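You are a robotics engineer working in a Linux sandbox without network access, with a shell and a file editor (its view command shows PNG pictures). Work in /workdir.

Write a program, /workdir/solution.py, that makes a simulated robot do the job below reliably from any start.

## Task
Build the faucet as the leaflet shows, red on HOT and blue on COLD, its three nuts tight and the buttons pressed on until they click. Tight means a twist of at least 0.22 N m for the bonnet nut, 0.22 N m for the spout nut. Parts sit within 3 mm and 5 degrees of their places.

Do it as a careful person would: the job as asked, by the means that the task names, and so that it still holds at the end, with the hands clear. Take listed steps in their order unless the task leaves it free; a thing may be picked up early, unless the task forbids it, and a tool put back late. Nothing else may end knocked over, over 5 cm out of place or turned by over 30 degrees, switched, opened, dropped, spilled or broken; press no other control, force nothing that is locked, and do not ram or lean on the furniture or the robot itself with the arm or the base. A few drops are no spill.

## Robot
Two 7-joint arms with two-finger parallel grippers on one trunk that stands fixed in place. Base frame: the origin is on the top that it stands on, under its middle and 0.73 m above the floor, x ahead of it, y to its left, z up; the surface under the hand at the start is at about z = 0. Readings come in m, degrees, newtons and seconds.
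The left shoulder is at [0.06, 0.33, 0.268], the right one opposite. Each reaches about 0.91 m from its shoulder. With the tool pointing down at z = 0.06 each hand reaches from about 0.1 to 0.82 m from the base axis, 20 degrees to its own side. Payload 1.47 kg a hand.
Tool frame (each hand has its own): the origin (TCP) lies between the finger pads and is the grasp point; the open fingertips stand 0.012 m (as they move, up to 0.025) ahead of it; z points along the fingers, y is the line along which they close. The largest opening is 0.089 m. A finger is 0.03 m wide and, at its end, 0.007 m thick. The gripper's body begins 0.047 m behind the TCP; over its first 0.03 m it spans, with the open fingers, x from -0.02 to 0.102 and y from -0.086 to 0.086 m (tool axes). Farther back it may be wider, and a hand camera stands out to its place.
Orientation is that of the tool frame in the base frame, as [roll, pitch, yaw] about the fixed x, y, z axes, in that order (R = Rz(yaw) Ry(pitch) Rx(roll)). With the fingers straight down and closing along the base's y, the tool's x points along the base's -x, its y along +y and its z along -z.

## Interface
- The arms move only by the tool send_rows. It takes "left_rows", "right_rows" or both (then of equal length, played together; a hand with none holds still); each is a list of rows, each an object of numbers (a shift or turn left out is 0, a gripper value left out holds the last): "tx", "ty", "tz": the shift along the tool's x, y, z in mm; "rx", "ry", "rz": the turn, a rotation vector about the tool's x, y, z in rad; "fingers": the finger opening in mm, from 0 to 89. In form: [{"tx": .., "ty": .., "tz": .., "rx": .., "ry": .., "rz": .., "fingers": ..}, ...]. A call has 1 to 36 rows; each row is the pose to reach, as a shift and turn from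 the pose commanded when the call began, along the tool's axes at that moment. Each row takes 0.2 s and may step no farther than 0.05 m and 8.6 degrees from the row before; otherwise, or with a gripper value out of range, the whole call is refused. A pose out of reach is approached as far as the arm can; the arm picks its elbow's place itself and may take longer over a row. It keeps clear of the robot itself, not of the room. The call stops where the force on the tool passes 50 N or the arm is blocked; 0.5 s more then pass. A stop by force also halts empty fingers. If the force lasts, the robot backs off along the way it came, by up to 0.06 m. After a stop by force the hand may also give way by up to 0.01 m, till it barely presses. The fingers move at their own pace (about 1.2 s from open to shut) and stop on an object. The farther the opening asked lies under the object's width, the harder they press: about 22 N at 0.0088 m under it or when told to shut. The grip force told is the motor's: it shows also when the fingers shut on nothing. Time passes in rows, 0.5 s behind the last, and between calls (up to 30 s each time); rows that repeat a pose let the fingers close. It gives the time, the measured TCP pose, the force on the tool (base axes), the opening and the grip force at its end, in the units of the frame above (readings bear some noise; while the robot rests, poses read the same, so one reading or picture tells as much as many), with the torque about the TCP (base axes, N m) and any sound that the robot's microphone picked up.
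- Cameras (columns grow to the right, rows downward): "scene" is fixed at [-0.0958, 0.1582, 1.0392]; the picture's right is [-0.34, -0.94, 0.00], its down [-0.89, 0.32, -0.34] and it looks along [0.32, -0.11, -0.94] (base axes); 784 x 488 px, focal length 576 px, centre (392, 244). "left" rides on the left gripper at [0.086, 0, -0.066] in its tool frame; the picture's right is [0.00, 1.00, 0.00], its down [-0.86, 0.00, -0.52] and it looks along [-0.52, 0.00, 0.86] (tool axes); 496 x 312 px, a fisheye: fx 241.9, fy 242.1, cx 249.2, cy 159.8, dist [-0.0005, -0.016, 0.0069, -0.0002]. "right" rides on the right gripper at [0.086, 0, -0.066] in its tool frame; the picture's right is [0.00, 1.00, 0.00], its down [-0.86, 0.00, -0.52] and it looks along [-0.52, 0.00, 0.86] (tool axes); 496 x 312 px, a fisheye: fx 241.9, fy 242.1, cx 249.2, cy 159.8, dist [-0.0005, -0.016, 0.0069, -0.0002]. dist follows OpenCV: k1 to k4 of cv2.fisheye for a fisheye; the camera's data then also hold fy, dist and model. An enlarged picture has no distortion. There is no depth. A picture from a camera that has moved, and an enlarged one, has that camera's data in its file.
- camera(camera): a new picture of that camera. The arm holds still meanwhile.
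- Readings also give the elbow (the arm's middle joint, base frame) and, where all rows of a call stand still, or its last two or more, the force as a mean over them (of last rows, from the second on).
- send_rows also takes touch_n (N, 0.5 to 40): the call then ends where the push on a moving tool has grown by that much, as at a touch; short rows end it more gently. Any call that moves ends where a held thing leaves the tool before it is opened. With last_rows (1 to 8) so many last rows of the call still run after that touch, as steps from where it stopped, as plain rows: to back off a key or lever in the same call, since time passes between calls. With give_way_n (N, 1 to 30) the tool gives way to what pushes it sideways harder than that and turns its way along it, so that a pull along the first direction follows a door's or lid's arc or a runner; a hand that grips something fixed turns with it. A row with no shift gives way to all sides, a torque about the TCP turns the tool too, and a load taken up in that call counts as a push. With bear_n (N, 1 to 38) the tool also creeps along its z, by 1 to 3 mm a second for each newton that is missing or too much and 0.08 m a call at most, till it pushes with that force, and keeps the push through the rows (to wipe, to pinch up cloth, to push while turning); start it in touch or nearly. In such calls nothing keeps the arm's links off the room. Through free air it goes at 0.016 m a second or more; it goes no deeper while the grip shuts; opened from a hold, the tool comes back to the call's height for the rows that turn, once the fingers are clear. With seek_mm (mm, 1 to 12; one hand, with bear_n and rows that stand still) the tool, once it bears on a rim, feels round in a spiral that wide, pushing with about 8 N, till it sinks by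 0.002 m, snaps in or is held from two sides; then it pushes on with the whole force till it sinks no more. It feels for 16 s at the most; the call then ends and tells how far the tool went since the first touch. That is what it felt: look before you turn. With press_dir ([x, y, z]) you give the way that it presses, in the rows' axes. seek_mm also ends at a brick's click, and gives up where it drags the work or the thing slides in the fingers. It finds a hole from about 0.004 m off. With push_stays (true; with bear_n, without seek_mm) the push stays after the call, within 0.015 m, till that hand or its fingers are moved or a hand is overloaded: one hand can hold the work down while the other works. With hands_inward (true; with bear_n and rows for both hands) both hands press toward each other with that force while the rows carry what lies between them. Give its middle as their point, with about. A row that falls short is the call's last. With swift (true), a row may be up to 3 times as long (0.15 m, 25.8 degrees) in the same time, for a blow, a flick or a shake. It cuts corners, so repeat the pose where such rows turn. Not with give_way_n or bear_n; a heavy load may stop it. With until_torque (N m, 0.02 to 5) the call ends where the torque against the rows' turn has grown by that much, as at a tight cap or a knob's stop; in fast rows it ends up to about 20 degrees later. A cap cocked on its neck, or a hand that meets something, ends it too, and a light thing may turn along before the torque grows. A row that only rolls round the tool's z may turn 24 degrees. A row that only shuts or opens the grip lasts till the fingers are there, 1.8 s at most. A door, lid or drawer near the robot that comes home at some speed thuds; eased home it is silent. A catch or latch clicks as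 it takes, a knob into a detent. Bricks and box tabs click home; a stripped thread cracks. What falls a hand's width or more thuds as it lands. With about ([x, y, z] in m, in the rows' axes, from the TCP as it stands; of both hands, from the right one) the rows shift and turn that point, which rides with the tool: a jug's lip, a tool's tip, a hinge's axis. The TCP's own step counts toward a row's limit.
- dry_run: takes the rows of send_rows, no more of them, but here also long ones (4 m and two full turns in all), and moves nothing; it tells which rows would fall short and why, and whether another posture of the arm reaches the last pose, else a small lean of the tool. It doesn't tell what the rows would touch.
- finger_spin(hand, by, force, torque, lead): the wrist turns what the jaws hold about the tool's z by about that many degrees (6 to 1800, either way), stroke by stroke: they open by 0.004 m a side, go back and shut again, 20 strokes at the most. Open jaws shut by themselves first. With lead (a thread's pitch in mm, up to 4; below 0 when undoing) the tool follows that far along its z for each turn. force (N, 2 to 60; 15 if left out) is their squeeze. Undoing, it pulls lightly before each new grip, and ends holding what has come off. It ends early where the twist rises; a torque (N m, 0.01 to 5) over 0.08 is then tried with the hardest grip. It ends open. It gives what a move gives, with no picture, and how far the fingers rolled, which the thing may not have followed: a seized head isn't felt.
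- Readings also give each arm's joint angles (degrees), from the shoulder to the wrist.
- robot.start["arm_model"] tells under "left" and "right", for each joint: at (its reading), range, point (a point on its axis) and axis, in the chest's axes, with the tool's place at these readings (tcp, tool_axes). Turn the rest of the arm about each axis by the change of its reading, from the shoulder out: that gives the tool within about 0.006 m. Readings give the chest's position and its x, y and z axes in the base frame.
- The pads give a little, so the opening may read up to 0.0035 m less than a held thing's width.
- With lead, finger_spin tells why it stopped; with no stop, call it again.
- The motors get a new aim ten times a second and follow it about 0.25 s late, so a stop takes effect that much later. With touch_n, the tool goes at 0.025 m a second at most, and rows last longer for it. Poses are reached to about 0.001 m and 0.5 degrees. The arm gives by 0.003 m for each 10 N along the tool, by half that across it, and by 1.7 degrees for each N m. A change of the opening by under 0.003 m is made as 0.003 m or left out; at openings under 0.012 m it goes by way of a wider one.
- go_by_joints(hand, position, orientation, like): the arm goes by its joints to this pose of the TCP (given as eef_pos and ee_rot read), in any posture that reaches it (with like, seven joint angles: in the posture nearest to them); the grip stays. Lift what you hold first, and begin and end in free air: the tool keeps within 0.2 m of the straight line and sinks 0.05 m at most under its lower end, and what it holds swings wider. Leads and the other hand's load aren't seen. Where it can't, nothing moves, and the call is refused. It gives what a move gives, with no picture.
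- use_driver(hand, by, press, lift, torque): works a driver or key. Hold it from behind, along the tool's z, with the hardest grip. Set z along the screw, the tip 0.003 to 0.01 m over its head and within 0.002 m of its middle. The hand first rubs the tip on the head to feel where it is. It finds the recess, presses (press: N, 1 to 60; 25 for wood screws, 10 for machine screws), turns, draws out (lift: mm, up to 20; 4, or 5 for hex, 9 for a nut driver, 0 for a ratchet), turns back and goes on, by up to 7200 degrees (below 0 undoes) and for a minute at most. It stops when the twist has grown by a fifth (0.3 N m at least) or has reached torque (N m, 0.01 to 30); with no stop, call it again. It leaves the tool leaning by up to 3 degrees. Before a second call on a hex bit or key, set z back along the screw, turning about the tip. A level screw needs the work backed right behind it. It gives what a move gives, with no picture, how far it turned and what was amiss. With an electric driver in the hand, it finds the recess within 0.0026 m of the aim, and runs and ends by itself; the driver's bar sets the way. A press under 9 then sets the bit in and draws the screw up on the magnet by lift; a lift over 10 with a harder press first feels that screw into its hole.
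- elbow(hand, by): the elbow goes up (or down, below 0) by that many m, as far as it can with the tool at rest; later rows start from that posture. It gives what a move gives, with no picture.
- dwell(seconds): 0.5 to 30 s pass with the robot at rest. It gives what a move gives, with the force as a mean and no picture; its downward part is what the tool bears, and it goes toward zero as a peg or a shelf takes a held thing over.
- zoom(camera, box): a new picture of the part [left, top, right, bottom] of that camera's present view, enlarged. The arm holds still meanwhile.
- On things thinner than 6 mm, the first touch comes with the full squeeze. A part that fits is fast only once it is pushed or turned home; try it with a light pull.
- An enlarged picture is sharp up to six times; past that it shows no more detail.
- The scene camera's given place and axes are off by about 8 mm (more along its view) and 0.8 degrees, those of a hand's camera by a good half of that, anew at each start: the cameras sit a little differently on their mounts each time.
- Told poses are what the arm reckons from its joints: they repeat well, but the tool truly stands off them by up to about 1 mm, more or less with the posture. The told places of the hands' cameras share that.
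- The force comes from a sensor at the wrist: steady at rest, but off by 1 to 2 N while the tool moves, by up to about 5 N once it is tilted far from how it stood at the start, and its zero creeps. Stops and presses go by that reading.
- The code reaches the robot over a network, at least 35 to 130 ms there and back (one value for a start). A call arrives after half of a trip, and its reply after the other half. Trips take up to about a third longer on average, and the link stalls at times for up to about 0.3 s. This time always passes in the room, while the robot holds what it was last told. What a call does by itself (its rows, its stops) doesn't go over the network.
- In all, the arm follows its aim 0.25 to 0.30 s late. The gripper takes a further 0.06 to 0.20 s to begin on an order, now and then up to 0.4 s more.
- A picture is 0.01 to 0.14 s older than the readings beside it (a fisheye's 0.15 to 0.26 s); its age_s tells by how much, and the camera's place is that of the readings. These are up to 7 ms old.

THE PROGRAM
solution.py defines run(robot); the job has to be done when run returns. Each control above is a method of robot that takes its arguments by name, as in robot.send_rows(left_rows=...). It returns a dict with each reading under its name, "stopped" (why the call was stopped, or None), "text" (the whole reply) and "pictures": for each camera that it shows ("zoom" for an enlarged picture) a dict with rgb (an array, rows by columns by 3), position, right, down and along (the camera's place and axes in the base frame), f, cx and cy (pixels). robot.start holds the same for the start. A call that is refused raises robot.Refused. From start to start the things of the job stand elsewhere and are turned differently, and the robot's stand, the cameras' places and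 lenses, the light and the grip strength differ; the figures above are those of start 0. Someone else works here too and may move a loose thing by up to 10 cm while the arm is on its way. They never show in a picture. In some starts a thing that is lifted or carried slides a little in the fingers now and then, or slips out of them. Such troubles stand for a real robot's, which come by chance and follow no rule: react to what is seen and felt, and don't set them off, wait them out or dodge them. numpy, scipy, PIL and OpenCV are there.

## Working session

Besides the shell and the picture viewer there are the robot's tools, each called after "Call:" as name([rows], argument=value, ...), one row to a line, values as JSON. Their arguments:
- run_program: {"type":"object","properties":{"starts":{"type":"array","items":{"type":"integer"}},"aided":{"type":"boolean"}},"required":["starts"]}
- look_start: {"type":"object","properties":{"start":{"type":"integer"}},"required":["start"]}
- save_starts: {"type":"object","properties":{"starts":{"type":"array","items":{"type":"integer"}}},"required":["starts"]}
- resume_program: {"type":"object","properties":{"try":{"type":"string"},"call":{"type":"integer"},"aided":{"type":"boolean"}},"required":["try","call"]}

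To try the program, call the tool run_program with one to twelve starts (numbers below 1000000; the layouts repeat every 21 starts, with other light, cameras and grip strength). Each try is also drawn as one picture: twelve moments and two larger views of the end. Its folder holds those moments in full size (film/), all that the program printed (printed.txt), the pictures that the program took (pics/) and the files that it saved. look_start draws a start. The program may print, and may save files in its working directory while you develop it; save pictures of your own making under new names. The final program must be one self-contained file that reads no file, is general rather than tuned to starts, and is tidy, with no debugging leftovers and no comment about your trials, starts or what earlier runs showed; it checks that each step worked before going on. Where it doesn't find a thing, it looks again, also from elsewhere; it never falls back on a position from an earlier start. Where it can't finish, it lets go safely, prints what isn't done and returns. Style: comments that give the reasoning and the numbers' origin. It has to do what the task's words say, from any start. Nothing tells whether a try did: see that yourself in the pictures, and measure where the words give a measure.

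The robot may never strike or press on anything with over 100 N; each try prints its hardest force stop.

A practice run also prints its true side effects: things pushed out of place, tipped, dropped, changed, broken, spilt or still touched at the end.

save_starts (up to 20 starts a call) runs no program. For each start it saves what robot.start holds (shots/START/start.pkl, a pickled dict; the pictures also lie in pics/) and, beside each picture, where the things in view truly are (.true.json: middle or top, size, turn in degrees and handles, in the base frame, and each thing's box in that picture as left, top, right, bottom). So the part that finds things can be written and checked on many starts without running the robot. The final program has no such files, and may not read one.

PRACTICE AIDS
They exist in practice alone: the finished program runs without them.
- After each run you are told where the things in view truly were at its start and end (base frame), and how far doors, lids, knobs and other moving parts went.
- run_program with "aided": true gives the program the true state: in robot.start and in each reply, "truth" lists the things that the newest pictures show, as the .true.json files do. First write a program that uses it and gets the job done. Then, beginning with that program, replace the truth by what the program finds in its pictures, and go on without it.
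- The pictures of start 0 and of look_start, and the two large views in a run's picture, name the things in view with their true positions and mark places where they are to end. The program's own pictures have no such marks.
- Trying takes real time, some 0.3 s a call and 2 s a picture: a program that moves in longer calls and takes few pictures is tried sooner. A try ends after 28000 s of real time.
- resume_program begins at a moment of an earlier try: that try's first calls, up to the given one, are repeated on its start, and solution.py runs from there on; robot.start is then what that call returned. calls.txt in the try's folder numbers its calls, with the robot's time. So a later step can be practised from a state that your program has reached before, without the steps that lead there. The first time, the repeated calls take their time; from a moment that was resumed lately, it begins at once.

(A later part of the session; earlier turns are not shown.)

```bash
cd /workdir; cat src/40_arm.py src/50_move.py
```

```text
# ---------------------------------------------------------------- one arm

# The trunk between the arms: a foot with a bracket at 120 mm, and a mast that leans back from it.
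TRUNK = [prism((0, 0), 60, 50), prism((0, 0), 130, 8, 0, 110, 50), prism((-10, 0), 900, 28)]
SHOULDERS = {"left": np.array([60.0, 330.0, 268.0]), "right": np.array([60.0, -330.0, 268.0])}
# Each arm stands on a flange and a column that is as thick as the narrow side of its shoulder.
COLUMNS = TRUNK + [prism(shoulder, top, radius) for shoulder in SHOULDERS.values()
                   for top, radius in ((12, 64), (900, 54))]


class Arm:
    def __init__(self, robot, name):
        self.robot, self.name = robot, name
        self.side = 1 if name == "left" else -1
        self.shoulder = SHOULDERS[name]
        self.other_shoulder = self.shoulder * [1, -1, 1]
        lens = robot.start["pictures"][name]
        self.lens = lens["f"], np.array([lens["cx"], lens["cy"]]), np.array(lens["rgb"].shape[1::-1])
        self.mount, self.gains = np.zeros(6), np.ones(3)
        self.bias = np.zeros(3)
        self.posts = {}  # the tops of the posts as this arm reckons them, by their side of the stand
        self.hold = None
        self.parked = False
        self.elbow_aside = 0.0  # where it stayed when it was last raised
        self.heard = ""
        self.read(robot.start)
        self.aim = self.tcp, self.axes
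        self.pose = Pose.of(self.tcp, self.axes)

    def read(self, reply):
        self.reply = reply
        self.heard += reply["text"].partition("heard:")[2].partition("\n")[0]
        self.tcp = 1000 * np.array(reply[self.name + "_eef_pos"]) + self.bias
        self.axes = Rotation.from_euler("xyz", reply[self.name + "_ee_rot"], degrees=True).as_matrix()
        self.gap = 1000 * reply[self.name + "_finger_gap"]
        self.force = np.array(reply[self.name + "_contact_force"])
        self.joints = np.array(reply[self.name + "_joint angles"])

    def wrist_turn(self, pose):
        """About the last joint's angle: zero with the camera facing away from the shoulder."""
        return wrap(pose.yaw - bearing(pose.tcp - 247 * pose.axes[:, 2] - self.shoulder))

    def strain(self, pose):
        """Below zero where the arm is at ease in the pose, and above zero out of its reach.

        From the arm's model: the wrist joint lies 247 mm behind the TCP and 76 mm aside. The upper
        arm is 298 mm long and the forearm 351, and the elbow folds them to between 170 and 648."""
        axes = pose.axes
        flange = pose.tcp - 247 * axes[:, 2] - self.shoulder
        out = heading(bearing(flange))
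        wrist = flange - 76 * unit(out - axes[:, 2] * (out @ axes[:, 2]))
        span = np.linalg.norm(wrist)
        # The forearm comes down on the wrist, so a hand that tilts across it needs more of the last joint.
        slope = np.arcsin(wrist[2] / span) - np.arccos(min((span ** 2 + 351 ** 2 - 298 ** 2) / (702 * span), 1)) - 0.22
        upright = self.wrist_turn(pose)
        tilted = upright + wrap(bearing((np.cos(slope) * out + np.sin(slope) * UP) @ axes) - upright, 180)
        return max(172 - span, span - 635, 190 - flat(flange), max(abs(upright), abs(tilted)) - 162,
                   245 - flat(flange + self.shoulder - self.other_shoulder))

    # ---- moves

    def rows(self, poses):
        tcp, axes = self.aim
        rows = []
        for pose in poses:
            step = np.r_[(pose.tcp - tcp) @ axes, Rotation.from_matrix(axes.T @ pose.axes).as_rotvec()]
            rows.append(dict(zip(("tx", "ty", "tz", "rx", "ry", "rz"), map(float, step))))
        return rows

    def call(self, control, **arguments):
        try:
            self.read(getattr(self.robot, control)(**arguments))
        except self.robot.Refused as refusal:
            raise Trouble(str(refusal)) from refusal
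        self.parked = False

    def send(self, poses, fingers=None, **options):
        """Plays poses as rows; gives the reason if the robot stopped short."""
        for first in range(0, len(poses), 36):
            chunk = poses[first:first + 36]
            rows = self.rows(chunk)
            if fingers is not None:
                rows = [dict(row, fingers=float(np.clip(fingers, 0, 89))) for row in rows]
            self.call("send_rows", **{self.name + "_rows": rows}, **options)
            goal, stopped = chunk[-1], self.reply["stopped"]
            if stopped or options.keys() - {"touch_n"} or np.linalg.norm(goal.tcp - self.tcp) > 4:
                self.resume()
            else:
                # Rows count from the commanded pose, which the readings scatter around by 0.3 mm; a
                # quarter of each difference keeps the record of it from drifting.
                error = Rotation.from_matrix(goal.axes.T @ self.axes).as_rotvec()
                self.aim, self.pose = (goal.tcp + (self.tcp - goal.tcp) / 4, goal.axes @ turn(error / 4)), goal
            log_reply(self)
            if self.hold and (self.gap < self.hold.width / 3 or "left the tool" in (stopped or "")):
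                foot, self.hold.part.frame = self.held_pose()
                self.hold.part.lose(foot)
                log("DROPPED", self.hold.part.name, self.hold.part.last_place, self.pose)
                self.hold = None
                self.robot.dwell(seconds=2)  # for it to come to rest
                raise Trouble("it slipped out of the fingers")
            if stopped:
                return stopped
        return None

    def move(self, poses, **options):
        """As send, for moves that nothing should stop."""
        stopped = self.send(poses, **options)
        if not stopped and 4 < np.linalg.norm(poses[-1].tcp - self.tcp) < 40:  # the elbow may still be on its way
            log("short", poses[-1].tcp - self.tcp, self.joints)
            stopped = self.send(self.between(self.pose, poses[-1]) + poses[-1:], **options)
        if stopped or np.linalg.norm(poses[-1].tcp - self.tcp) > 4:
            log("short", poses[-1].tcp - self.tcp, self.joints)
            raise Trouble(stopped or "the arm fell short of its goal")

    def resume(self):
        """After a move whose end the robot chose, goes on from where the tool is."""
        self.aim = self.tcp, self.axes
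        self.pose = Pose.of(self.tcp, self.axes)

    def command(self, control, **arguments):
        """One of the robot's own manoeuvres."""
        self.call(control, hand=self.name, **arguments)
        self.resume()
        log_reply(self)
        return self.reply["stopped"]

    def raise_elbow(self):
        """The arm turns the tool with all its joints. So its elbow strays sideways from move to move,
        and in the end meets the other arm or drives a joint to its stop."""
        out = heading(bearing(self.tcp - 247 * self.axes[:, 2] - self.shoulder))
        aside = np.cross(out, 1000 * np.array(self.reply[self.name + "_elbow"]) - self.shoulder)[2]
        if abs(aside) > 40 and abs(aside - self.elbow_aside) > 15:
            self.command("elbow", by=0.3)
            log("elbow", self.name, aside, self.joints)
            self.elbow_aside = np.cross(out, 1000 * np.array(self.reply[self.name + "_elbow"]) - self.shoulder)[2]

    def between(self, start, end, step=40.0, around=False):
        """Poses from start to end; around swings about the shoulder instead of going straight."""
        a, b = start.tcp - self.shoulder, end.tcp - self.shoulder
        swing = wrap(bearing(b) - bearing(a))
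        spin = wrap(end.yaw - start.yaw)
        if around:  # turn the way that keeps the last joint inside its range
            spin += 360 * round((swing + self.wrist_turn(end) - self.wrist_turn(start) - spin) / 360)
        length = np.linalg.norm(b - a)
        if around:
            length = np.hypot(length, np.radians(swing) * max(flat(a), flat(b)) / 2)
        angles = np.array([spin, end.lean - start.lean, end.roll - start.roll])
        count = int(np.ceil(max(length / step, (abs(spin) + np.hypot(*angles[1:])) / 8 - 0.01, 1)))
        poses = []
        for t in np.arange(1, count + 1) / count:
            tcp = a + t * (b - a)
            if around:
                radius = flat(a) + t * (flat(b) - flat(a))
                tcp = radius * heading(bearing(a) + t * swing) + tcp[2] * UP
            poses.append(Pose(self.shoulder + tcp, *(start[1:] + t * angles)))
        return poses

    def line(self, end, step=25.0, **options):
        """Goes straight to a pose, and comes to rest there."""
        self.move(self.between(self.pose, end, step) + [end], **options)

    def feel(self, end, force, step=4.0, **options):
        """Goes straight towards a pose; tells whether something pushed back with that force first."""
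        return bool(self.send(self.between(self.pose, end, step), touch_n=force, **options))

    def fingers(self, opening):
        self.send([self.pose] * 2, fingers=opening)

    def held_pose(self):
        return self.tcp + self.axes @ self.hold.foot, self.axes @ self.hold.frame

    def body(self, pose):
        """Points of the hand, and of what it holds."""
        points = pose.hand(self.gap)
        return np.vstack([points, pose.tcp + self.hold.hull() @ pose.axes.T]) if self.hold else points

    def hides(self, points, eye):
        """Which points the hand covers from an eye; its pads give by 3 mm."""
        sight = sight_lines(points, eye, np.arange(2, 50, 2.5))
        return (hand_distances((sight - self.tcp) @ self.axes, self.gap + 3) < 0).any(1)

    def gate(self, pose):
        """The nearest pose from which the hand may turn freely, with a clear way to it. A hand that
        is nearly level rights itself on the spot: turning it while it travels may flip the wrist."""
        if np.hypot(pose.lean, pose.roll) > 45:
            pose = Pose(pose.tcp, pose.yaw)
        for distance in range(0, 241, 30):
            options = []
            for angle in range(-120, 121, 20):
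                gate = pose.moved(distance * heading(angle))
                room = plan_distances(gate.tcp, COLUMNS).min()
                if room > 135 and self.strain(Pose(gate.tcp, bearing(gate.tcp - self.shoulder), 0)) < 0:
                    leg = self.between(pose, gate, 20)
                    if max(map(self.strain, leg)) <= max(self.strain(pose), 0):
                        options.append((min(clearance(self.body(p), COLUMNS) for p in leg), angle))
            if options and max(options)[0] >= min(clearance(self.body(pose), COLUMNS), 12) - 1:
                return pose.moved(distance * heading(max(options)[1])) if distance else pose
        return pose

    def route(self, goal, obstacles, margin=20.0, floor=0.0):
        """Across to the goal over everything by the margin, and never under the floor. The way
        rises late and sinks early, so that a part that slips has but a short way to fall."""
        start = self.pose
        low = max(min(start.tcp[2], goal.tcp[2]), floor)
        first, last = start.at_height(max(low, start.tcp[2])), goal.at_height(max(low, goal.tcp[2]))
        step = 30 if self.hold else 40
        if flat(last.tcp - first.tcp) < 30 and abs(wrap(last.yaw - first.yaw)) < 10:
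            plan = [first] + self.between(first, last, step)
        else:
            gates = [self.gate(first), self.gate(last)]
            # A tilted hand that turns far may line up with the forearm, which flips the wrist.
            ends = [Pose(*gate[:2]) for gate in gates] if abs(wrap(last.yaw - first.yaw)) > 45 else gates
            stops = [first, gates[0], *ends, gates[1], last]
            plan = [first] + [p for k, (a, b) in enumerate(zip(stops, stops[1:])) if a is not b
                              for p in self.between(a.at_height(0), b.at_height(0), step, around=k == 2)]
        needed = [max(rise_needed(self.body(p.at_height(0)), obstacles, margin), low) for p in plan]
        needed = ndimage.maximum_filter1d(needed, 3, mode="nearest")  # so that the steps between are clear too
        needed[0], needed[-1] = max(needed[0], start.tcp[2]), max(needed[-1], goal.tcp[2])
        heights = np.minimum(np.maximum.accumulate(needed), np.maximum.accumulate(needed[::-1])[::-1])
        if not self.hold:
            heights = np.maximum(heights, np.linspace(heights[0], heights[-1], len(plan)))
        stops = [start] + [p.at_height(z) for p, z in zip(plan, heights)] + [goal]
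        return [p for a, b in zip(stops, stops[1:]) if a[1:] != b[1:] or np.linalg.norm(a.tcp - b.tcp) > 0.5
                for p in self.between(a, b, step + 8)] + [goal]

    def can_follow(self, poses):
        keep = np.unique(np.linspace(0, len(poses) - 1, min(len(poses), 36)).round().astype(int))
        reply = self.robot.dry_run(**{self.name + "_rows": self.rows([poses[k] for k in keep])})
        log(*(["dry ok"] if "every row is in reach" in reply["text"] else ["dry", reply["text"][:400], self.joints, [poses[k] for k in keep[::4]], poses[-1]]))
        return "every row is in reach" in reply["text"]

    # ---- pictures

    def camera(self):
        return mounted((CAMERA_AXES @ self.axes.T, self.tcp + self.axes @ CAMERA_PLACE), self.mount)

    def zoom(self, point, radius):
        """An enlarged picture of the ball of that radius around a point."""
        focal, centre, size = self.lens
        axes, eye = self.camera()
        q = axes @ (point - eye)
        # The fisheye is equidistant to within a pixel or two.
        middle = centre + focal * np.arctan2(flat(q), q[2]) * q[:2] / max(flat(q), 1e-6)
        half = max(focal * np.arctan(radius / np.linalg.norm(q)), 36)  # smaller boxes gain nothing
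        middle = np.clip(middle, 20, size - 20)
        return self.picture(np.r_[np.maximum(middle - half, 0), np.minimum(middle + half, size)])

    def picture(self, box):
        reply = self.robot.zoom(camera=self.name, box=[int(v) for v in box])
        view = View(reply["pictures"]["zoom"], self.mount, self.gains)
        # The told TCP and the told camera differ by a millimetre or so that changes with the
        # posture. The jaws keep their place in the picture, so the camera is the reference.
        change = view.told[1] - self.axes @ CAMERA_PLACE - self.tcp
        self.bias, self.tcp = self.bias + change, self.tcp + change
        self.aim, self.pose = (self.aim[0] + change, self.aim[1]), self.pose.moved(change)
        return view


# ---------------------------------------------------------------- getting about

class Mover:
    """Moves one arm at a time over the bench, with the other one out of its way."""

    def __init__(self, robot):
        self.robot = robot
        self.arms = Arm(robot, "left"), Arm(robot, "right")
        self.bench = Bench()

    def travel(self, arm, goal, margin=20.0, floor=0.0, **options):
        arm.raise_elbow()
        for attempt in range(3):
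            if attempt == 2:
                self.unwind(arm, goal)
            route = arm.route(goal, self.bench.obstacles(), margin, max(floor, 180 * (attempt == 1)))
            if arm.can_follow(route):
                return arm.move(route, **options)
        raise Trouble("the arm finds no way there")

    def unwind(self, arm, goal):
        """The elbow's place depends on the way the arm came, and may drive a joint to its end. High
        over everything, this gives the arm its plainest posture for the goal."""
        def perch(pose):
            out = pose.tcp - arm.shoulder
            reach = np.clip(flat(out), 280, 450) * heading(bearing(out))
            return Pose(at_height(arm.shoulder + reach, 380), pose.yaw)

        log("unwind", arm.name, arm.joints)
        arm.send(arm.route(perch(arm.pose), self.bench.obstacles()))
        if arm.tcp[2] < 250:  # the tool may sink by 50 mm on the way
            raise Trouble("the arm cannot rise")
        pose = perch(goal)
        like = np.array([bearing(pose.tcp - arm.shoulder), 0, 0, 0, 0, 0, -arm.wrist_turn(pose)]) * -arm.side
        arm.command("go_by_joints", position=(pose.tcp / 1000).tolist(), like=(like + [0, -25, 0, 100, 0, 95, 0]).tolist(),
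                    orientation=Rotation.from_matrix(pose.axes).as_euler("xyz", degrees=True).tolist())
        log("unwound", arm.joints)

    def park(self, arm):
        """Swings an arm outward, which turns the narrow side of its shoulder to the work."""
        if not arm.parked:
            out = 60.0 * arm.side
            self.travel(arm, Pose(at_height(arm.shoulder + 410 * heading(out), 380), out - 90 * arm.side), 40, 380)
            arm.raise_elbow()
            arm.parked = True

    def make_room(self, arm):
        for other in self.arms:
            if other is not arm:
                self.park(other)

    def go(self, arm, goal, **options):
        self.make_room(arm)
        self.travel(arm, goal, **options)

    def reachable(self, ways):
        """The first of several ways, each (arm, poses, anything), that its arm can follow."""
        for attempt in range(2):
            for arm, poses, way in ways[:10]:
                self.make_room(arm)
                arm.raise_elbow()
                if arm.can_follow(arm.route(poses[0], self.bench.obstacles()) + poses[1:]):
                    return arm, poses, way
            if ways and not attempt:
                self.make_room(ways[0][0])
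                self.unwind(ways[0][0], ways[0][1][0])
        raise Trouble("no hand can get there")
```

```bash
cd /workdir; cat src/45_bench.py
```

```text
# ---------------------------------------------------------------- what stands where

TABLE = prism((0, 0), 0, 2000)
KIT_AREA = (30, 650), (-560, 560)  # where the kit may be laid out, in x and y
WORK_AREA = (-150, 650), (-590, 590)  # the table within reach
DECK_TOP, DECK_BOTTOM = 63.0, 45.0


def first_floor(kind_name):
    """The height of a part's foot as the kit is laid out: three in a holder, the spout on a rest."""
    return {"cartridge": 5.0, "diverter": 5.0, "spout": 14.5}.get(kind_name, 0.0)


class Bench:
    """The stand, the leaflet and the parts, as last seen."""

    def __init__(self):
        self.parts = parts_in_order()
        self.middle = None  # under the centre post
        self.frame = LEVEL  # of the stand: x to its back, y to its left
        self.hot_side = 1
        self.leaflet, self.holders = [], []
        self.strays = []  # places where something lies that is not known yet

    def named(self, kind_name):
        return [part for part in self.parts if part.kind_name == kind_name]

    def on_stand(self, x, y, z=0.0):
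        return self.middle + self.frame @ [x, y, z]

    def side(self, post):
        """1 for the left post, 0 for the centre one and -1 for the right one."""
        return {"hot": self.hot_side, "centre": 0, "cold": -self.hot_side}[post]

    def post(self, side):
        return self.on_stand(0, side * POST_SPACING, POST_TOP[side])

    def stand(self):
        """Its deck, the body's bar and posts, its legs and the brackets that screw them down."""
        yaw = bearing(self.frame[:, 0])
        return [prism(self.middle, DECK_TOP, 0, yaw, 88, 288, DECK_BOTTOM), prism(self.middle, 69, 0, yaw, 30, 236, DECK_TOP),
                *[prism(self.post(side), top, 15) for side, top in POST_TOP.items()],
                *[prism(self.on_stand(0, y), top, 0, yaw, length, 18) for y in (-135, 135)
                  for top, length in ((DECK_TOP, 88), (22, 126))]]

    def things(self, without=None):
        """Everything on the table."""
        if self.middle is None:  # not seen yet: nothing in the work area is taller than the built faucet
            return [prism((0, 0), 170, 2000), prism((760, 0), LEAFLET_TOP, 0, 0, 400, 2000)]
        prisms = self.stand() + self.leaflet + self.holders
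        for part in self.parts:
            if part.foot is not None and part is not without:
                prisms += part.prisms()
        return prisms

    def obstacles(self):
        """What a way across the table passes over; a stray may be as large as a shroud."""
        return [TABLE] + self.things() + [prism(place, place[2] + 50, 30) for place in self.strays]

    def around(self, part):
        """What a loose part rests on, and everything else."""
        things = self.things(without=part)
        under = (plan_distances(part.middle, things) < 0) & (tops(things) < part.top)
        return [TABLE] + list(compress(things, under)), list(compress(things, ~under))

    def screen(self, part, spot):
        """A test for the points of a part near that spot that the stand or a holder hides from an eye."""
        things = nearby(spot, self.stand() + self.holders, 2 * part.extent + 70)
        return lambda points, eye: (distances(sight_lines(points, eye, np.arange(0, 80, 12)), things) < -2).any(1)

    def find_body(self, views):
        """Each post that seems to show suggests a place for all three; the views then vote."""
        spots, guesses = grid((180, 500), (-320, 320), 36), []
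        for side, offsets in ((0, [0]), (1, [-POST_SPACING, POST_SPACING])):
            for fit, _ in distinct(scan(views, POST[side], [(LEVEL, POST_TOP[side] * UP)], spots, 19), 8, 6):
                guesses += [Fit(0, at_height(fit.foot + offset * frame[:, 1], POST_TOP[0]), frame)
                            for offset in offsets for frame in map(yawed, range(-18, 19, 6))]
        # The cameras are not calibrated yet and disagree by up to 12 mm.
        best = max(guesses, key=lambda fit: support(views, BODY, fit, 12), default=None)
        if best is None or support(views, BODY, best, 12) < 0.5:
            return False
        self.middle, self.frame = at_height(best.foot, 0), best.frame
        self.place_leaflet(self.on_stand(100, 0), self.frame)  # until it is seen, it may stand that close
        return True

    def place_leaflet(self, foot, frame):
        """As a flight of steps, finest where the fingers get near."""
        heights = np.r_[0, 5, 10, 16, 24, 34, 46, np.arange(60, LEAFLET_TOP + 1, 30)]
        self.leaflet = [prism(foot + frame @ (low * LEAFLET_RISE + [110, 0, 0]), high, 1, bearing(frame[:, 0]), 220, LEAFLET_WIDTH)
                        for low, high in zip(heights, heights[1:])]

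    def find_leaflet(self, views):
        half, guesses = LEAFLET_WIDTH / 2, []
        stances = [(yawed(yaw), 0 * UP) for yaw in range(-14, 15, 2)]
        for y in (-half, half):
            spots = grid((self.middle[0] + 90, 660), (y - 200, y + 200), 80)
            corner = leaflet_model((0, -0.6 * y), [0], 70)
            for rough, view in distinct(scan(views, corner, stances, spots, 42, 1.5), 10, 5):
                guesses += [fit._replace(foot=fit.foot - y * fit.frame[:, 1])
                            for fit, _ in scan([view], corner, stances, np.array([rough.foot]), 25, 1.5)]
        whole = leaflet_model((-half, half), (-half, half), 170)
        best = max(guesses, key=lambda fit: support(views, whole, fit, 5), default=None)
        log("found", "leaflet", best.foot, bearing(best.frame[:, 0]), [support(views, whole, best, 5)])
        if best and support(views, whole, best, 5) > 0.55:
            showing = [view for view in views if view.inside(view.project(whole.outline(*best[1:], view.eye)[0])).mean() > 0.2]
            best = fit_outline(showing, whole, best.foot, best.frame, 1, turns=[UP]) if showing else best
            log("refit", best.score, best.foot, bearing(best.frame[:, 0]), len(showing))
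            self.place_leaflet(at_height(best.foot, 0), best.frame)

    def read_labels(self, views):
        """The stand's front carries a coloured square 11 mm wide before each of its two words."""
        def share(colour, y):
            patch = self.on_stand(-35.5, y, DECK_TOP) + grid((-4, 4), (-4, 4), 2)
            return max(view.share(colour, patch) for view in views)

        self.hot_side = 1 if share("red", 120.5) + share("blue", -82) >= share("blue", 120.5) + share("red", -82) else -1

    def sightings(self, part, views, spots):
        """Where the views may show the part standing as it does in the kit, the likeliest place first."""
        model, period, offset = part.kind.model, part.kind.period, first_floor(part.kind_name) * UP
        others = self.leaflet + COLUMNS + [p for other in self.parts if other is not part and other.foot is not None
                                           for p in other.prisms() if not other.done]

        def in_the_open(fit, view):
            """A match on, in or behind a known thing is a trick of that thing's edges."""
            middle = fit.foot + part.height / 2 * UP
            sight = middle + np.linspace(0.02, 0.5, 40)[:, None] * (view.eye - middle)
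            return plan_distances(middle, others).min() > 0 and clearance(sight, others + self.stand()) > -2

        def with_tube(hub, frame):
            """The view that shows the spout's hub may not show its tube."""
            showing = [view for view in views if view.inside(view.project(hub.foot + frame @ part.centre))]
            return self.rate(part, showing, hub._replace(frame=frame), 6)

        def confirmed(fit, view):
            """What matches in one view only is mostly something else, at another height."""
            exact = fit_outline([view], model, fit.foot, fit.frame, 1.5, turns=[UP] * bool(period))
            agreed = part.painted([view], exact._replace(score=support(views, model, exact, 12))).score
            return Fit((fit.score + agreed) / 2, at_height(exact.foot, fit.foot[2]), exact.frame)

        # It is enough to look for a part's turn where its round middle shows.
        matches = [match for match in scan(views, model.hub(), [(LEVEL, offset)], spots, 19) if in_the_open(*match)]
        if part.kind_name == "spout":
            return ranked(max((with_tube(hub, yawed(yaw)) for yaw in range(0, 360, 3)), key=by_score)
                          for hub, _ in distinct(matches, 20, 10))
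        if period:
            turned = [(yawed(yaw), offset) for yaw in np.arange(0, period, 3 if period > 90 else 6)]
            matches = [match for fit, view in distinct(matches, 8, 16)
                       for match in scan([view], model, turned, np.array([fit.foot - offset]), 3)]
        matches = [(part.painted([view], fit), view) for fit, view in matches if fit.score > 0.35]
        return ranked(confirmed(*match) for match in distinct(matches, max(14, 1.6 * part.radius), 6))

    def likely_spots(self, kind_name):
        """The diverter is too plain to be told from glints at a distance, but it stands midway
        between the cartridges in their holder."""
        hot, cold = (part.foot for part in self.named("cartridge"))
        if kind_name == "diverter" and hot is not None and cold is not None and abs(flat(hot - cold) - 100) < 12:
            self.holders = [prism((hot + cold) / 2, 22, 0, bearing(hot - cold), 152, 52)]
            return np.array([at_height((hot + cold) / 2, 0)])
        return grid(*KIT_AREA, 36)

    def find_parts(self, views):
        """The most distinctive parts come first, so that the plain ones are not mistaken for them."""
        for kind_name in ("ring", "bonnet nut", "button", "seal", "cartridge", "diverter", "spout", "plate",
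                          "shroud", "handle", "spout nut"):
            parts = self.named(kind_name)
            for colour in {part.colour for part in parts}:
                alike = [part for part in parts if part.colour == colour]
                found = self.sightings(alike[0], views, self.likely_spots(kind_name))
                log("found", kind_name, colour, [round(fit.score, 2) for fit in found])
                for part, fit in zip(alike, found):
                    if fit.score > 0.4:
                        part.foot, part.frame = fit.foot, fit.frame
        (spout,) = self.named("spout")
        if spout.foot is not None:  # its rest: a board, a peg in the hub and a block under the nozzle
            self.holders += [prism(spout.foot + spout.frame @ [x, 0, 0], top, 0, spout.yaw, length, width)
                             for x, top, length, width in ((85, 15, 226, 56), (0, 30, 28, 28), (175, 60, 30, 30))]

    # ---- parts that have fallen or been moved

    def leads(self, part, view, before):
        """Spots on the table or the deck where a view shows something new that no known part
        accounts for, each with a score for how much that looks like the part."""
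        news = view.news(before)
        for other in self.parts:
            if other.foot is not None:
                outline = cv2.convexHull(np.int32(view.project(other.outline())))
                cv2.drawContours(news, [outline], 0, 0, cv2.FILLED)
                cv2.drawContours(news, [outline], 0, 0, 9)
        table = grid(*WORK_AREA, 6)
        spots = np.vstack([table[plan_distances(table, self.leaflet + COLUMNS).min(1) > -5],
                           self.on_stand(0, 0, DECK_TOP + 7) + grid((-42, 42), (-144, 144), 6) @ self.frame.T])
        pixels = view.project(spots + 10 * UP)  # a part's middle is about that far over what it lies on
        window = int(2 * min(part.extent, 30) * view.f / view.eye[2])
        cover = sample(cv2.blur(np.float32(news), (window, window)), pixels) * view.inside(pixels)
        leads = []
        while cover.max() > 0.1:
            spot = spots[cover.argmax()]
            if cover.max() > 0.25:
                self.strays.append(spot)
            for fit in self.matches(part, [view], [spot], max(15, 0.8 * part.extent))[:1]:
                share = sample(news, view.project(part.kind.model.surface(fit.foot, fit.frame, view.eye))).mean()
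                leads.append((fit.score * min(1.0, share / 0.4), at_height(fit.foot + fit.frame @ part.centre, spot[2])))
            cover[np.linalg.norm(spots - spot, axis=1) < max(30, part.extent)] = 0
        return leads

    def rival(self, part, fit):
        """The known part of the same colour that stands where this one seems to, if any."""
        middle = fit.foot + part.height / 2 * fit.frame[:, 2]
        return next((other for other in self.parts if other is not part and other.foot is not None
                     and other.colour == part.colour and clearance(middle[None], other.prisms()) < -2), None)

    def rate(self, part, views, fit, reach=2.0):
        """Discounts a fit that lacks the part's colour, or that matches only with its hub, as on any ring."""
        if part.kind_name in ("spout", "handle"):
            fit = fit._replace(score=fit.score * min(1.0, support(views, part.kind.model.limbs(), fit, reach) / 0.4))
        return part.painted(views, fit)

    def levels(self, part, spot):
        """The spot at all heights at which a part may rest there: on the table, or caught on something."""
        things = [thing for thing in self.things(without=part) if thing not in self.leaflet]
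        highest = tops(nearby(spot, things, min(part.extent, 30))).max(initial=0)
        return [at_height(spot, z) for z in np.linspace(0, highest, int(np.ceil(highest / 15)) + 1)]

    def possible(self, part, fit, slack):
        """Whether the part would be borne in that pose, and not be in a known part's place."""
        outline = fit.foot + part.hull @ fit.frame.T
        bearers = self.things(without=part) + COLUMNS + [TABLE] * part.rests(fit.frame)
        return (clearance(outline, [TABLE] + self.stand()[:1]) > -slack and clearance(outline, bearers) < slack
                and not self.rival(part, fit))

    def matches(self, part, views, spots, reach):
        """The part's best matches around some spots, whichever way it lies; the best first."""
        model, hidden = part.kind.model, self.screen(part, spots[0])
        stances = part.stances(propped=bool(nearby(spots[0], self.things(without=part) + COLUMNS, part.extent + reach)))
        fits = [fit for spot in spots for fit in try_stances(views[0], model, stances, spot, reach, part.cell)]
        fits = islice((fit for fit in ranked(fits) if self.possible(part, fit, 7)), 40 * len(views))
        play = 4 + part.extent / 40  # between the views, as the spots' heights are up to 8 mm off
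        fits = [fit._replace(score=support(views, model, fit, play, part.cell, hidden)) for fit in fits]
        return ranked(self.rate(part, views, fit, play) for fit in fits)

    def identify(self, part, views, spot):
        """The part's pose from two close views. Some parts look nearly the same upside down, so
        both ways up are fitted; the usual one wins a tie."""
        model, hidden = part.kind.model, self.screen(part, spot)

        def refine(fit, reach, free=True):
            turns = LEVEL if part.kind.period else frame_around(fit.frame[:, 2]).T[:2]
            freedom = (ANYWHERE, turns) if free else (ON_ITS_PLANE, [UP])
            fit = self.rate(part, views, fit_outline(views, model, fit.foot, fit.frame, reach, *freedom, hidden))
            return fit._replace(score=(fit.score + 0.01 * fit.frame[2, 2]) * self.possible(part, fit, 6))

        def flipped(fit):
            return Fit(0, fit.foot + part.height * fit.frame[:, 2], fit.frame @ DOWNWARD)

        def unlike(fits, count):
            kept, axes = [], [0, 2] if part.kind_name == "spout" else [2]
            for fit in fits:
                if all(abs(fit.foot[2] - other.foot[2]) > 20
                       or any(angle_between(fit.frame[:, k], other.frame[:, k]) > 30 for k in axes) for other in kept):
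                    kept.append(fit)
            return kept[:count]

        spots = [level for level in self.levels(part, spot) if abs(level[2] - spot[2]) < 25] or [spot]
        matches = self.matches(part, views, spots, 12 + part.extent / 5)
        # Mostly it lies as one of its resting stances has it; if it leans on something, it has to be turned to fit.
        resting = unlike([fit for fit in matches if part.rests(fit.frame)], 3)
        axes = frame_around(SPOUT_TUBE).T if part.kind.period else LEVEL[:2]
        turned = [climb(lambda fit: support(views, model, fit, 14, part.cell, hidden), fit, part.centre, axes, 16)
                  for fit in unlike(matches, 5)]
        best = max([refine(fit, 6, free=False) for fit in resting] + [refine(fit, 14) for fit in turned + resting],
                   key=by_score, default=Fit(0.0, spot, LEVEL))
        best = max(best, refine(best, 1), refine(flipped(best), 1), key=by_score)
        return flipped(best)._replace(score=best.score) if part.reversible and best.frame[2, 2] < 0 else best

    def record(self, part, fit):
        """Takes a fit for the part's pose. If it seems about to rest on the table, it does."""
        part.foot, part.frame = fit.foot, fit.frame
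        if part.rests(part.frame) and part.outline()[:, 2].min() < 4:
            middle = part.middle
            part.frame, offset = part.stance(part.settled(part.frame))
            part.foot = at_height(middle, 0) + offset
        self.strays = [place for place in self.strays if plan_distances(place, part.prisms()).min() > 25]
        for other in self.parts:
            if other is not part and other.foot is not None and not other.done \
                    and clearance(other.middle[None], part.prisms()) < -6 and other.foot[2] >= part.foot[2] - 20:
                other.lose(other.middle)  # two things cannot stand in one place
```

```bash
cd /workdir; cat src/55_look.py
```

```text
# ---------------------------------------------------------------- looking

# Where a hand's camera takes overviews from (y on its own side), 390 mm up: each covers about
# 330 x 660 mm of the table, in two enlarged halves.
STATIONS = [(40, 130), (200, 105), (335, 230), (470, 330), (470, 110)]
HALVES = [(75, 0, 265, 190), (233, 0, 423, 190)]
# In two close views clutter scores 0.4 at most, and a part in a mistaken stance 0.55.
LIKELY, SURE = 0.45, 0.6


class Lookout(Mover):
    """Finds things with the hands' cameras."""

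    def __init__(self, robot):
        super().__init__(robot)
        self.first_views = {}  # by arm and station

    def overview(self, arm, station):
        pose = Pose(np.zeros(3), 0, 17)  # the lean brings the camera's view down past the fingers
        self.go(arm, pose.moved([station[0], station[1] * arm.side, 390] - pose.axes @ CAMERA_PLACE), fingers=89)
        views = [arm.picture(box) for box in HALVES]
        keep_all("survey", arm.name, views)
        return views

    def survey(self):
        self.first_views = {(arm, station): self.overview(arm, station) for arm in self.arms for station in STATIONS}
        sights = [(arm, view) for (arm, _), views in self.first_views.items() for view in views]
        if not self.bench.find_body([view for _, view in sights]):
            sights += [(arm, view) for arm in self.arms[::-1] for x in (270, 400) for view in self.overview(arm, (x, 30))]
        views = [view for _, view in sights]
        if self.bench.middle is None and not self.bench.find_body(views):
            raise Trouble("the faucet's body is not to be seen")
        for arm in self.arms[::-1]:
            self.calibrate(arm)
            table = grid((120, 450), (-430, 430), 12)
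            arm.gains = WOOD / np.median(np.vstack([view.colours(table) for owner, view in sights if owner is arm]), 0)
        for arm, view in sights:
            view.correct(arm.mount, arm.gains)
        self.bench.find_leaflet(views)
        self.bench.read_labels(views)
        self.bench.find_parts(views)

    def working_yaw(self, arm):
        """At the stand the camera faces along it, away from the arm: clear of spout and leaflet."""
        return bearing(self.bench.frame[:, 0]) - 90 * arm.side

    def calibrate(self, arm):
        """Finds the camera's mounting error and the posts, from views of the posts all round."""
        sides, sights = list(POST_TOP), []
        arm.posts = {side: self.bench.post(side) for side in sides}
        first = np.concatenate([arm.mount] + [arm.posts[side][:2] for side in sides])

        def errors(x):
            # Each in units of a sight's error, 0.2 mm: the mount is told to 5 mm and 0.008 rad.
            out = [x[:3] / 25, x[3:6] / 0.04, (x[6:] - first[6:]) / 200]
            for side, told, seen in sights:
                axes, eye = mounted(told, x[:6])
                miss = axes @ (at_height(x[6 + 2 * sides.index(side):], POST_TOP[side]) - eye) - seen
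                out.append(miss - 0.6 * unit(seen) * (miss @ unit(seen)))  # depth is the weaker measure
            return np.concatenate(out)

        for over, swing, z, targets in ((0, 80, 275, sides), (0, 0, 225, [0]), (0, -70, 175, [0]), (0, 80, 175, [0]),
                                        (0, 0, 175, [0]), (arm.side, 0, 175, [arm.side]), (-arm.side, 0, 175, [-arm.side])):
            self.go(arm, Pose(at_height(arm.posts[over], z), self.working_yaw(arm) + swing * arm.side))
            doubt = 22 if len(sights) < 5 else 12
            for side in targets:
                view = arm.zoom(arm.posts[side], 15 + doubt)
                # The post's size in the picture is open too, so the fit starts at several distances.
                fit = max((fit_outline([view], POST[side], arm.posts[side] + far * unit(arm.posts[side] - view.eye),
                                       reach=doubt, slack=ANYWHERE) for far in (0, -8, 8)), key=by_score)
                keep("post", side, view, arm.posts[side])
                log("post", side, fit.score, fit.foot - arm.posts[side])
                if fit.score > 0.55:
                    sights.append((side, view.told, view.axes @ (fit.foot - view.eye)))
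            result = least_squares(errors, first, x_scale=[1, 1, 1, 0.005, 0.005, 0.005] + [1] * 6, loss="soft_l1", f_scale=0.4)
            arm.mount = result.x[:6]
            arm.posts = {side: at_height(result.x[6 + 2 * k:], POST_TOP[side]) for k, side in enumerate(sides)}
        across = arm.posts[1] - arm.posts[-1]
        log("mount", arm.name, arm.mount * [1, 1, 1, 1000, 1000, 1000], arm.posts, len(sights), np.std(result.fun[12:]))
        if len(sights) < 6 or abs(flat(across) - 2 * POST_SPACING) > 3:
            raise Trouble("the pictures of the posts do not agree")
        self.bench.middle, self.bench.frame = at_height(arm.posts[0], 0), yawed(bearing(across) - 90)

    def viewpoints(self, part, target):
        """An arm, two poses side by side from which it sees the target, and the place between them:
        from above if it can, and not from a place that was used before. Two views along a long part
        would not tell its slope, so they lie across it as it was last seen."""
        things, distance, options = self.bench.things() + COLUMNS, 150 + 1.3 * part.extent, []
        for yaw, slant, far in product(range(0, 360, 30), (0, 25, 45, 58), (distance, distance + 70)):
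            pose = Pose(target, yaw, 20 - slant)
            toward = turn(np.radians(slant) * heading(yaw + 90)) @ UP
            eyes = [target + far * unit(toward + side * heading(yaw + 90)) for side in (-0.25, 0.25)]  # 28 degrees apart
            poses = [pose._replace(tcp=eye - pose.axes @ CAMERA_PLACE) for eye in eyes]
            way = np.linspace(poses[0].hand(89), poses[1].hand(89), 6)
            if clearance(way, nearby(way.mean((0, 1)), things, 300) + [TABLE]) > 12:
                lines = np.vstack([np.linspace(target, eye, 30)[2:] for eye in eyes])
                hidden = sum(clearance(point[None], things) < 6 for point in lines[::2])
                place = target + far * toward
                cost = (0.3 * slant + 0.1 * far + 10 * hidden + sum(20 for old in part.seen_from if flat(old - place) < 40)
                        + 0.3 * (part.extent > 60) * abs(wrap(yaw - part.yaw, 180)))
                options += [(cost + 0.2 * max(0, strain + 40) + 5 * arm.parked + 0.03 * abs(arm.wrist_turn(poses[0])),
                             arm, poses, place)
                            for arm in self.arms for strain in [max(map(arm.strain, poses))] if strain < -10]
        return [option[1:] for option in sorted(options, key=lambda option: option[0])]

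    def inspect(self, part, spot):
        """The part's best fit near a spot, whichever way up, from close views."""
        def both_views(point, radius):
            poses.sort(key=lambda pose: np.linalg.norm(pose.tcp - arm.tcp))
            first = arm.zoom(point, radius)
            arm.line(poses[1], 40)
            return [first, arm.zoom(point, radius)]

        best, reach = Fit(0.0, spot, LEVEL), max(35, part.extent)
        try:
            arm, poses, place = self.reachable(self.viewpoints(part, spot + 10 * UP))
        except Trouble:
            return best
        part.seen_from.append(place)
        self.go(arm, poses[0], fingers=89)
        levels = self.bench.levels(part, spot)
        wide = both_views(spot + 10 * UP, 0.6 * part.extent + reach + 3 * len(levels))
        keep_all("wide", part.name, wide, spot, truth_of(part))
        matches = [(fit, None) for fit in self.bench.matches(part, wide, levels, reach) if fit.score > 0.25]
        for rough, _ in distinct(matches, part.extent, 2):
            views = both_views(rough.foot + rough.frame @ part.centre, part.extent + 16)
            fit = self.bench.identify(part, views, rough.foot - part.stance(rough.frame)[1])
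            keep_all("pair", part.name, views, rough.foot - part.stance(rough.frame)[1], truth_of(part))
            log("inspect", part.name, spot, rough.score, "->", fit.score, fit.foot + fit.frame @ part.centre, "tilt", angle_between(fit.frame[:, 2], UP), truth_of(part))
            # Where it was found before and could not be had, it may have been something else.
            doubt = 0.8 ** sum(fit.score < SURE and np.linalg.norm(fit.foot - foot) < 6 for foot in part.found_at)
            best = max(best, fit._replace(score=fit.score * doubt), key=by_score)
            if best.score > LIKELY:
                break
        log(*(["not at", spot] if not matches else ["dry ok"]))
        return best

    def spots_to_inspect(self, part):
        """Where a missing part may be, the likeliest first; takes overviews as it goes."""
        near = self.bench.middle if part.last_place is None else part.last_place
        if plan_distances(near, self.bench.stand()).min() < 0 and near[2] > 50:
            yield at_height(near, DECK_TOP + 14)
        elif near[2] < 70:
            yield at_height(near, 0)
        doubtful, views = [], []
        for arm, station in sorted(self.first_views, key=lambda s: flat(near - [s[1][0], s[1][1] * s[0].side, 0])):
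            views += self.overview(arm, station)
            leads = [lead for view, before in zip(views[-2:], self.first_views[arm, station])
                     for lead in self.bench.leads(part, view, before)]
            log("leads", part.name, arm.name, station, leads)
            doubtful += leads
            yield from (spot for score, spot in sorted(leads, key=lambda lead: -lead[0]) if score > 0.3)
        # It may have stood there all along, lie on the fitted parts, which the leads leave out, or under the deck.
        floor = first_floor(part.kind_name)
        doubtful += [(fit.score - 0.2, at_height(fit.foot + fit.frame @ part.centre, floor))
                     for fit in self.bench.sightings(part, views, grid(*KIT_AREA, 36))]
        places = [self.bench.on_stand(0, y, DECK_TOP + 14) for y in (-116, -58, 0, 58, 116)] \
            + [self.bench.on_stand(-25, y) for y in (-90, -30, 30, 90)]
        doubtful += [(0.4 - flat(place - near) / 1500 - 0.1 * (place[2] == 0), place) for place in places]
        yield from (spot for _, spot in sorted(doubtful, key=lambda lead: -lead[0])[:24])

    def find(self, part):
        self.bench.strays, tried, best = [], [], Fit(0.0, None, None)
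        for spot in self.spots_to_inspect(part):
            if all(np.linalg.norm(spot - other) > 15 for other in tried):
                tried.append(spot)
                fit = self.inspect(part, spot)
                if 0.35 < fit.score < SURE:
                    fit = max(fit, self.inspect(part, fit.foot - part.stance(fit.frame)[1]), key=by_score)
                best = max(best, fit, key=by_score)
                if best.score > LIKELY:
                    break
        if best.score < 0.33:
            raise Trouble("it is nowhere to be seen")
        part.found_at.append(best.foot)
        self.bench.record(part, best)

    def look_closely(self, arm, part):
        """Measures a loose part afresh; tells how far it stands from where it was thought to."""
        model, turns = part.kind.model, [UP] * bool(part.kind.period or flat(part.axis) > 0.1)
        # The plate's middle tells enough, as the jaws square it.
        view = arm.zoom(part.middle, 56 if part.kind_name == "plate" else part.extent + 14)
        angles = np.linspace(-12, 12, 2 * int(part.extent / 10) + 3) if turns else [0]
        stances = [(yawed(angle) @ part.frame, 0 * UP) for angle in angles]
        hidden = self.bench.screen(part, part.foot)
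        rough = max((part.painted([view], fit) for fit in try_stances(view, model, stances, part.foot, 12, 0.5)), key=by_score)
        fit = self.bench.rate(part, [view], fit_outline([view], model, rough.foot, rough.frame, 2, turns=turns, hidden=hidden))
        keep("look", part.kind_name, view, part.foot, part.frame)
        log("look", part.name, fit.score, fit.foot, "off", fit.foot - part.foot, "yaw", bearing(fit.frame[:, 0]), part.yaw)
        if fit.score < 0.36:
            part.lose(part.middle)
            raise Trouble("it is not where it was seen")
        shift, part.foot, part.frame = flat(fit.foot - part.foot), at_height(fit.foot, part.foot[2]), fit.frame
        return shift

    def look_in_hand(self, arm):
        """Measures whether the held part has slid down in the fingers. The camera looks straight
        down the spout's hub, which hangs far out: there it measures where that is sideways."""
        hold, (foot, frame) = arm.hold, arm.held_pose()
        part, spout = hold.part, hold.part.kind_name == "spout"
        view = arm.zoom(foot + (part.height / 2 - 4) * frame[:, 2], max(part.radius, part.height / 2) + 14)
        fit = fit_outline([view], part.kind.model.hub() if spout else part.kind.model, foot, frame, 4 if spout else 9,
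                          np.diag([2, 2, 1] if spout else [0.4, 0.4, 6]), hidden=arm.hides)
        shift = (fit.foot - foot) * ([1, 1, 0] if spout else UP)
        keep("hand", part.kind_name, view, arm.tcp, arm.axes, arm.gap, arm.hold[1:], truth_of(part))
        log("in hand", part.name, fit.score, "shift", (fit.foot - foot) @ arm.axes, "gap", arm.gap, true_hold(arm))
        if fit.score < 0.3 and part.kind_name not in ("spout", "seal"):  # a seal is as black as the pads
            raise Trouble("it does not sit in the fingers as it should")
        if fit.score > 0.45 and (spout or shift[2] < -2):
            arm.hold = hold._replace(foot=hold.foot + shift @ arm.axes)
```

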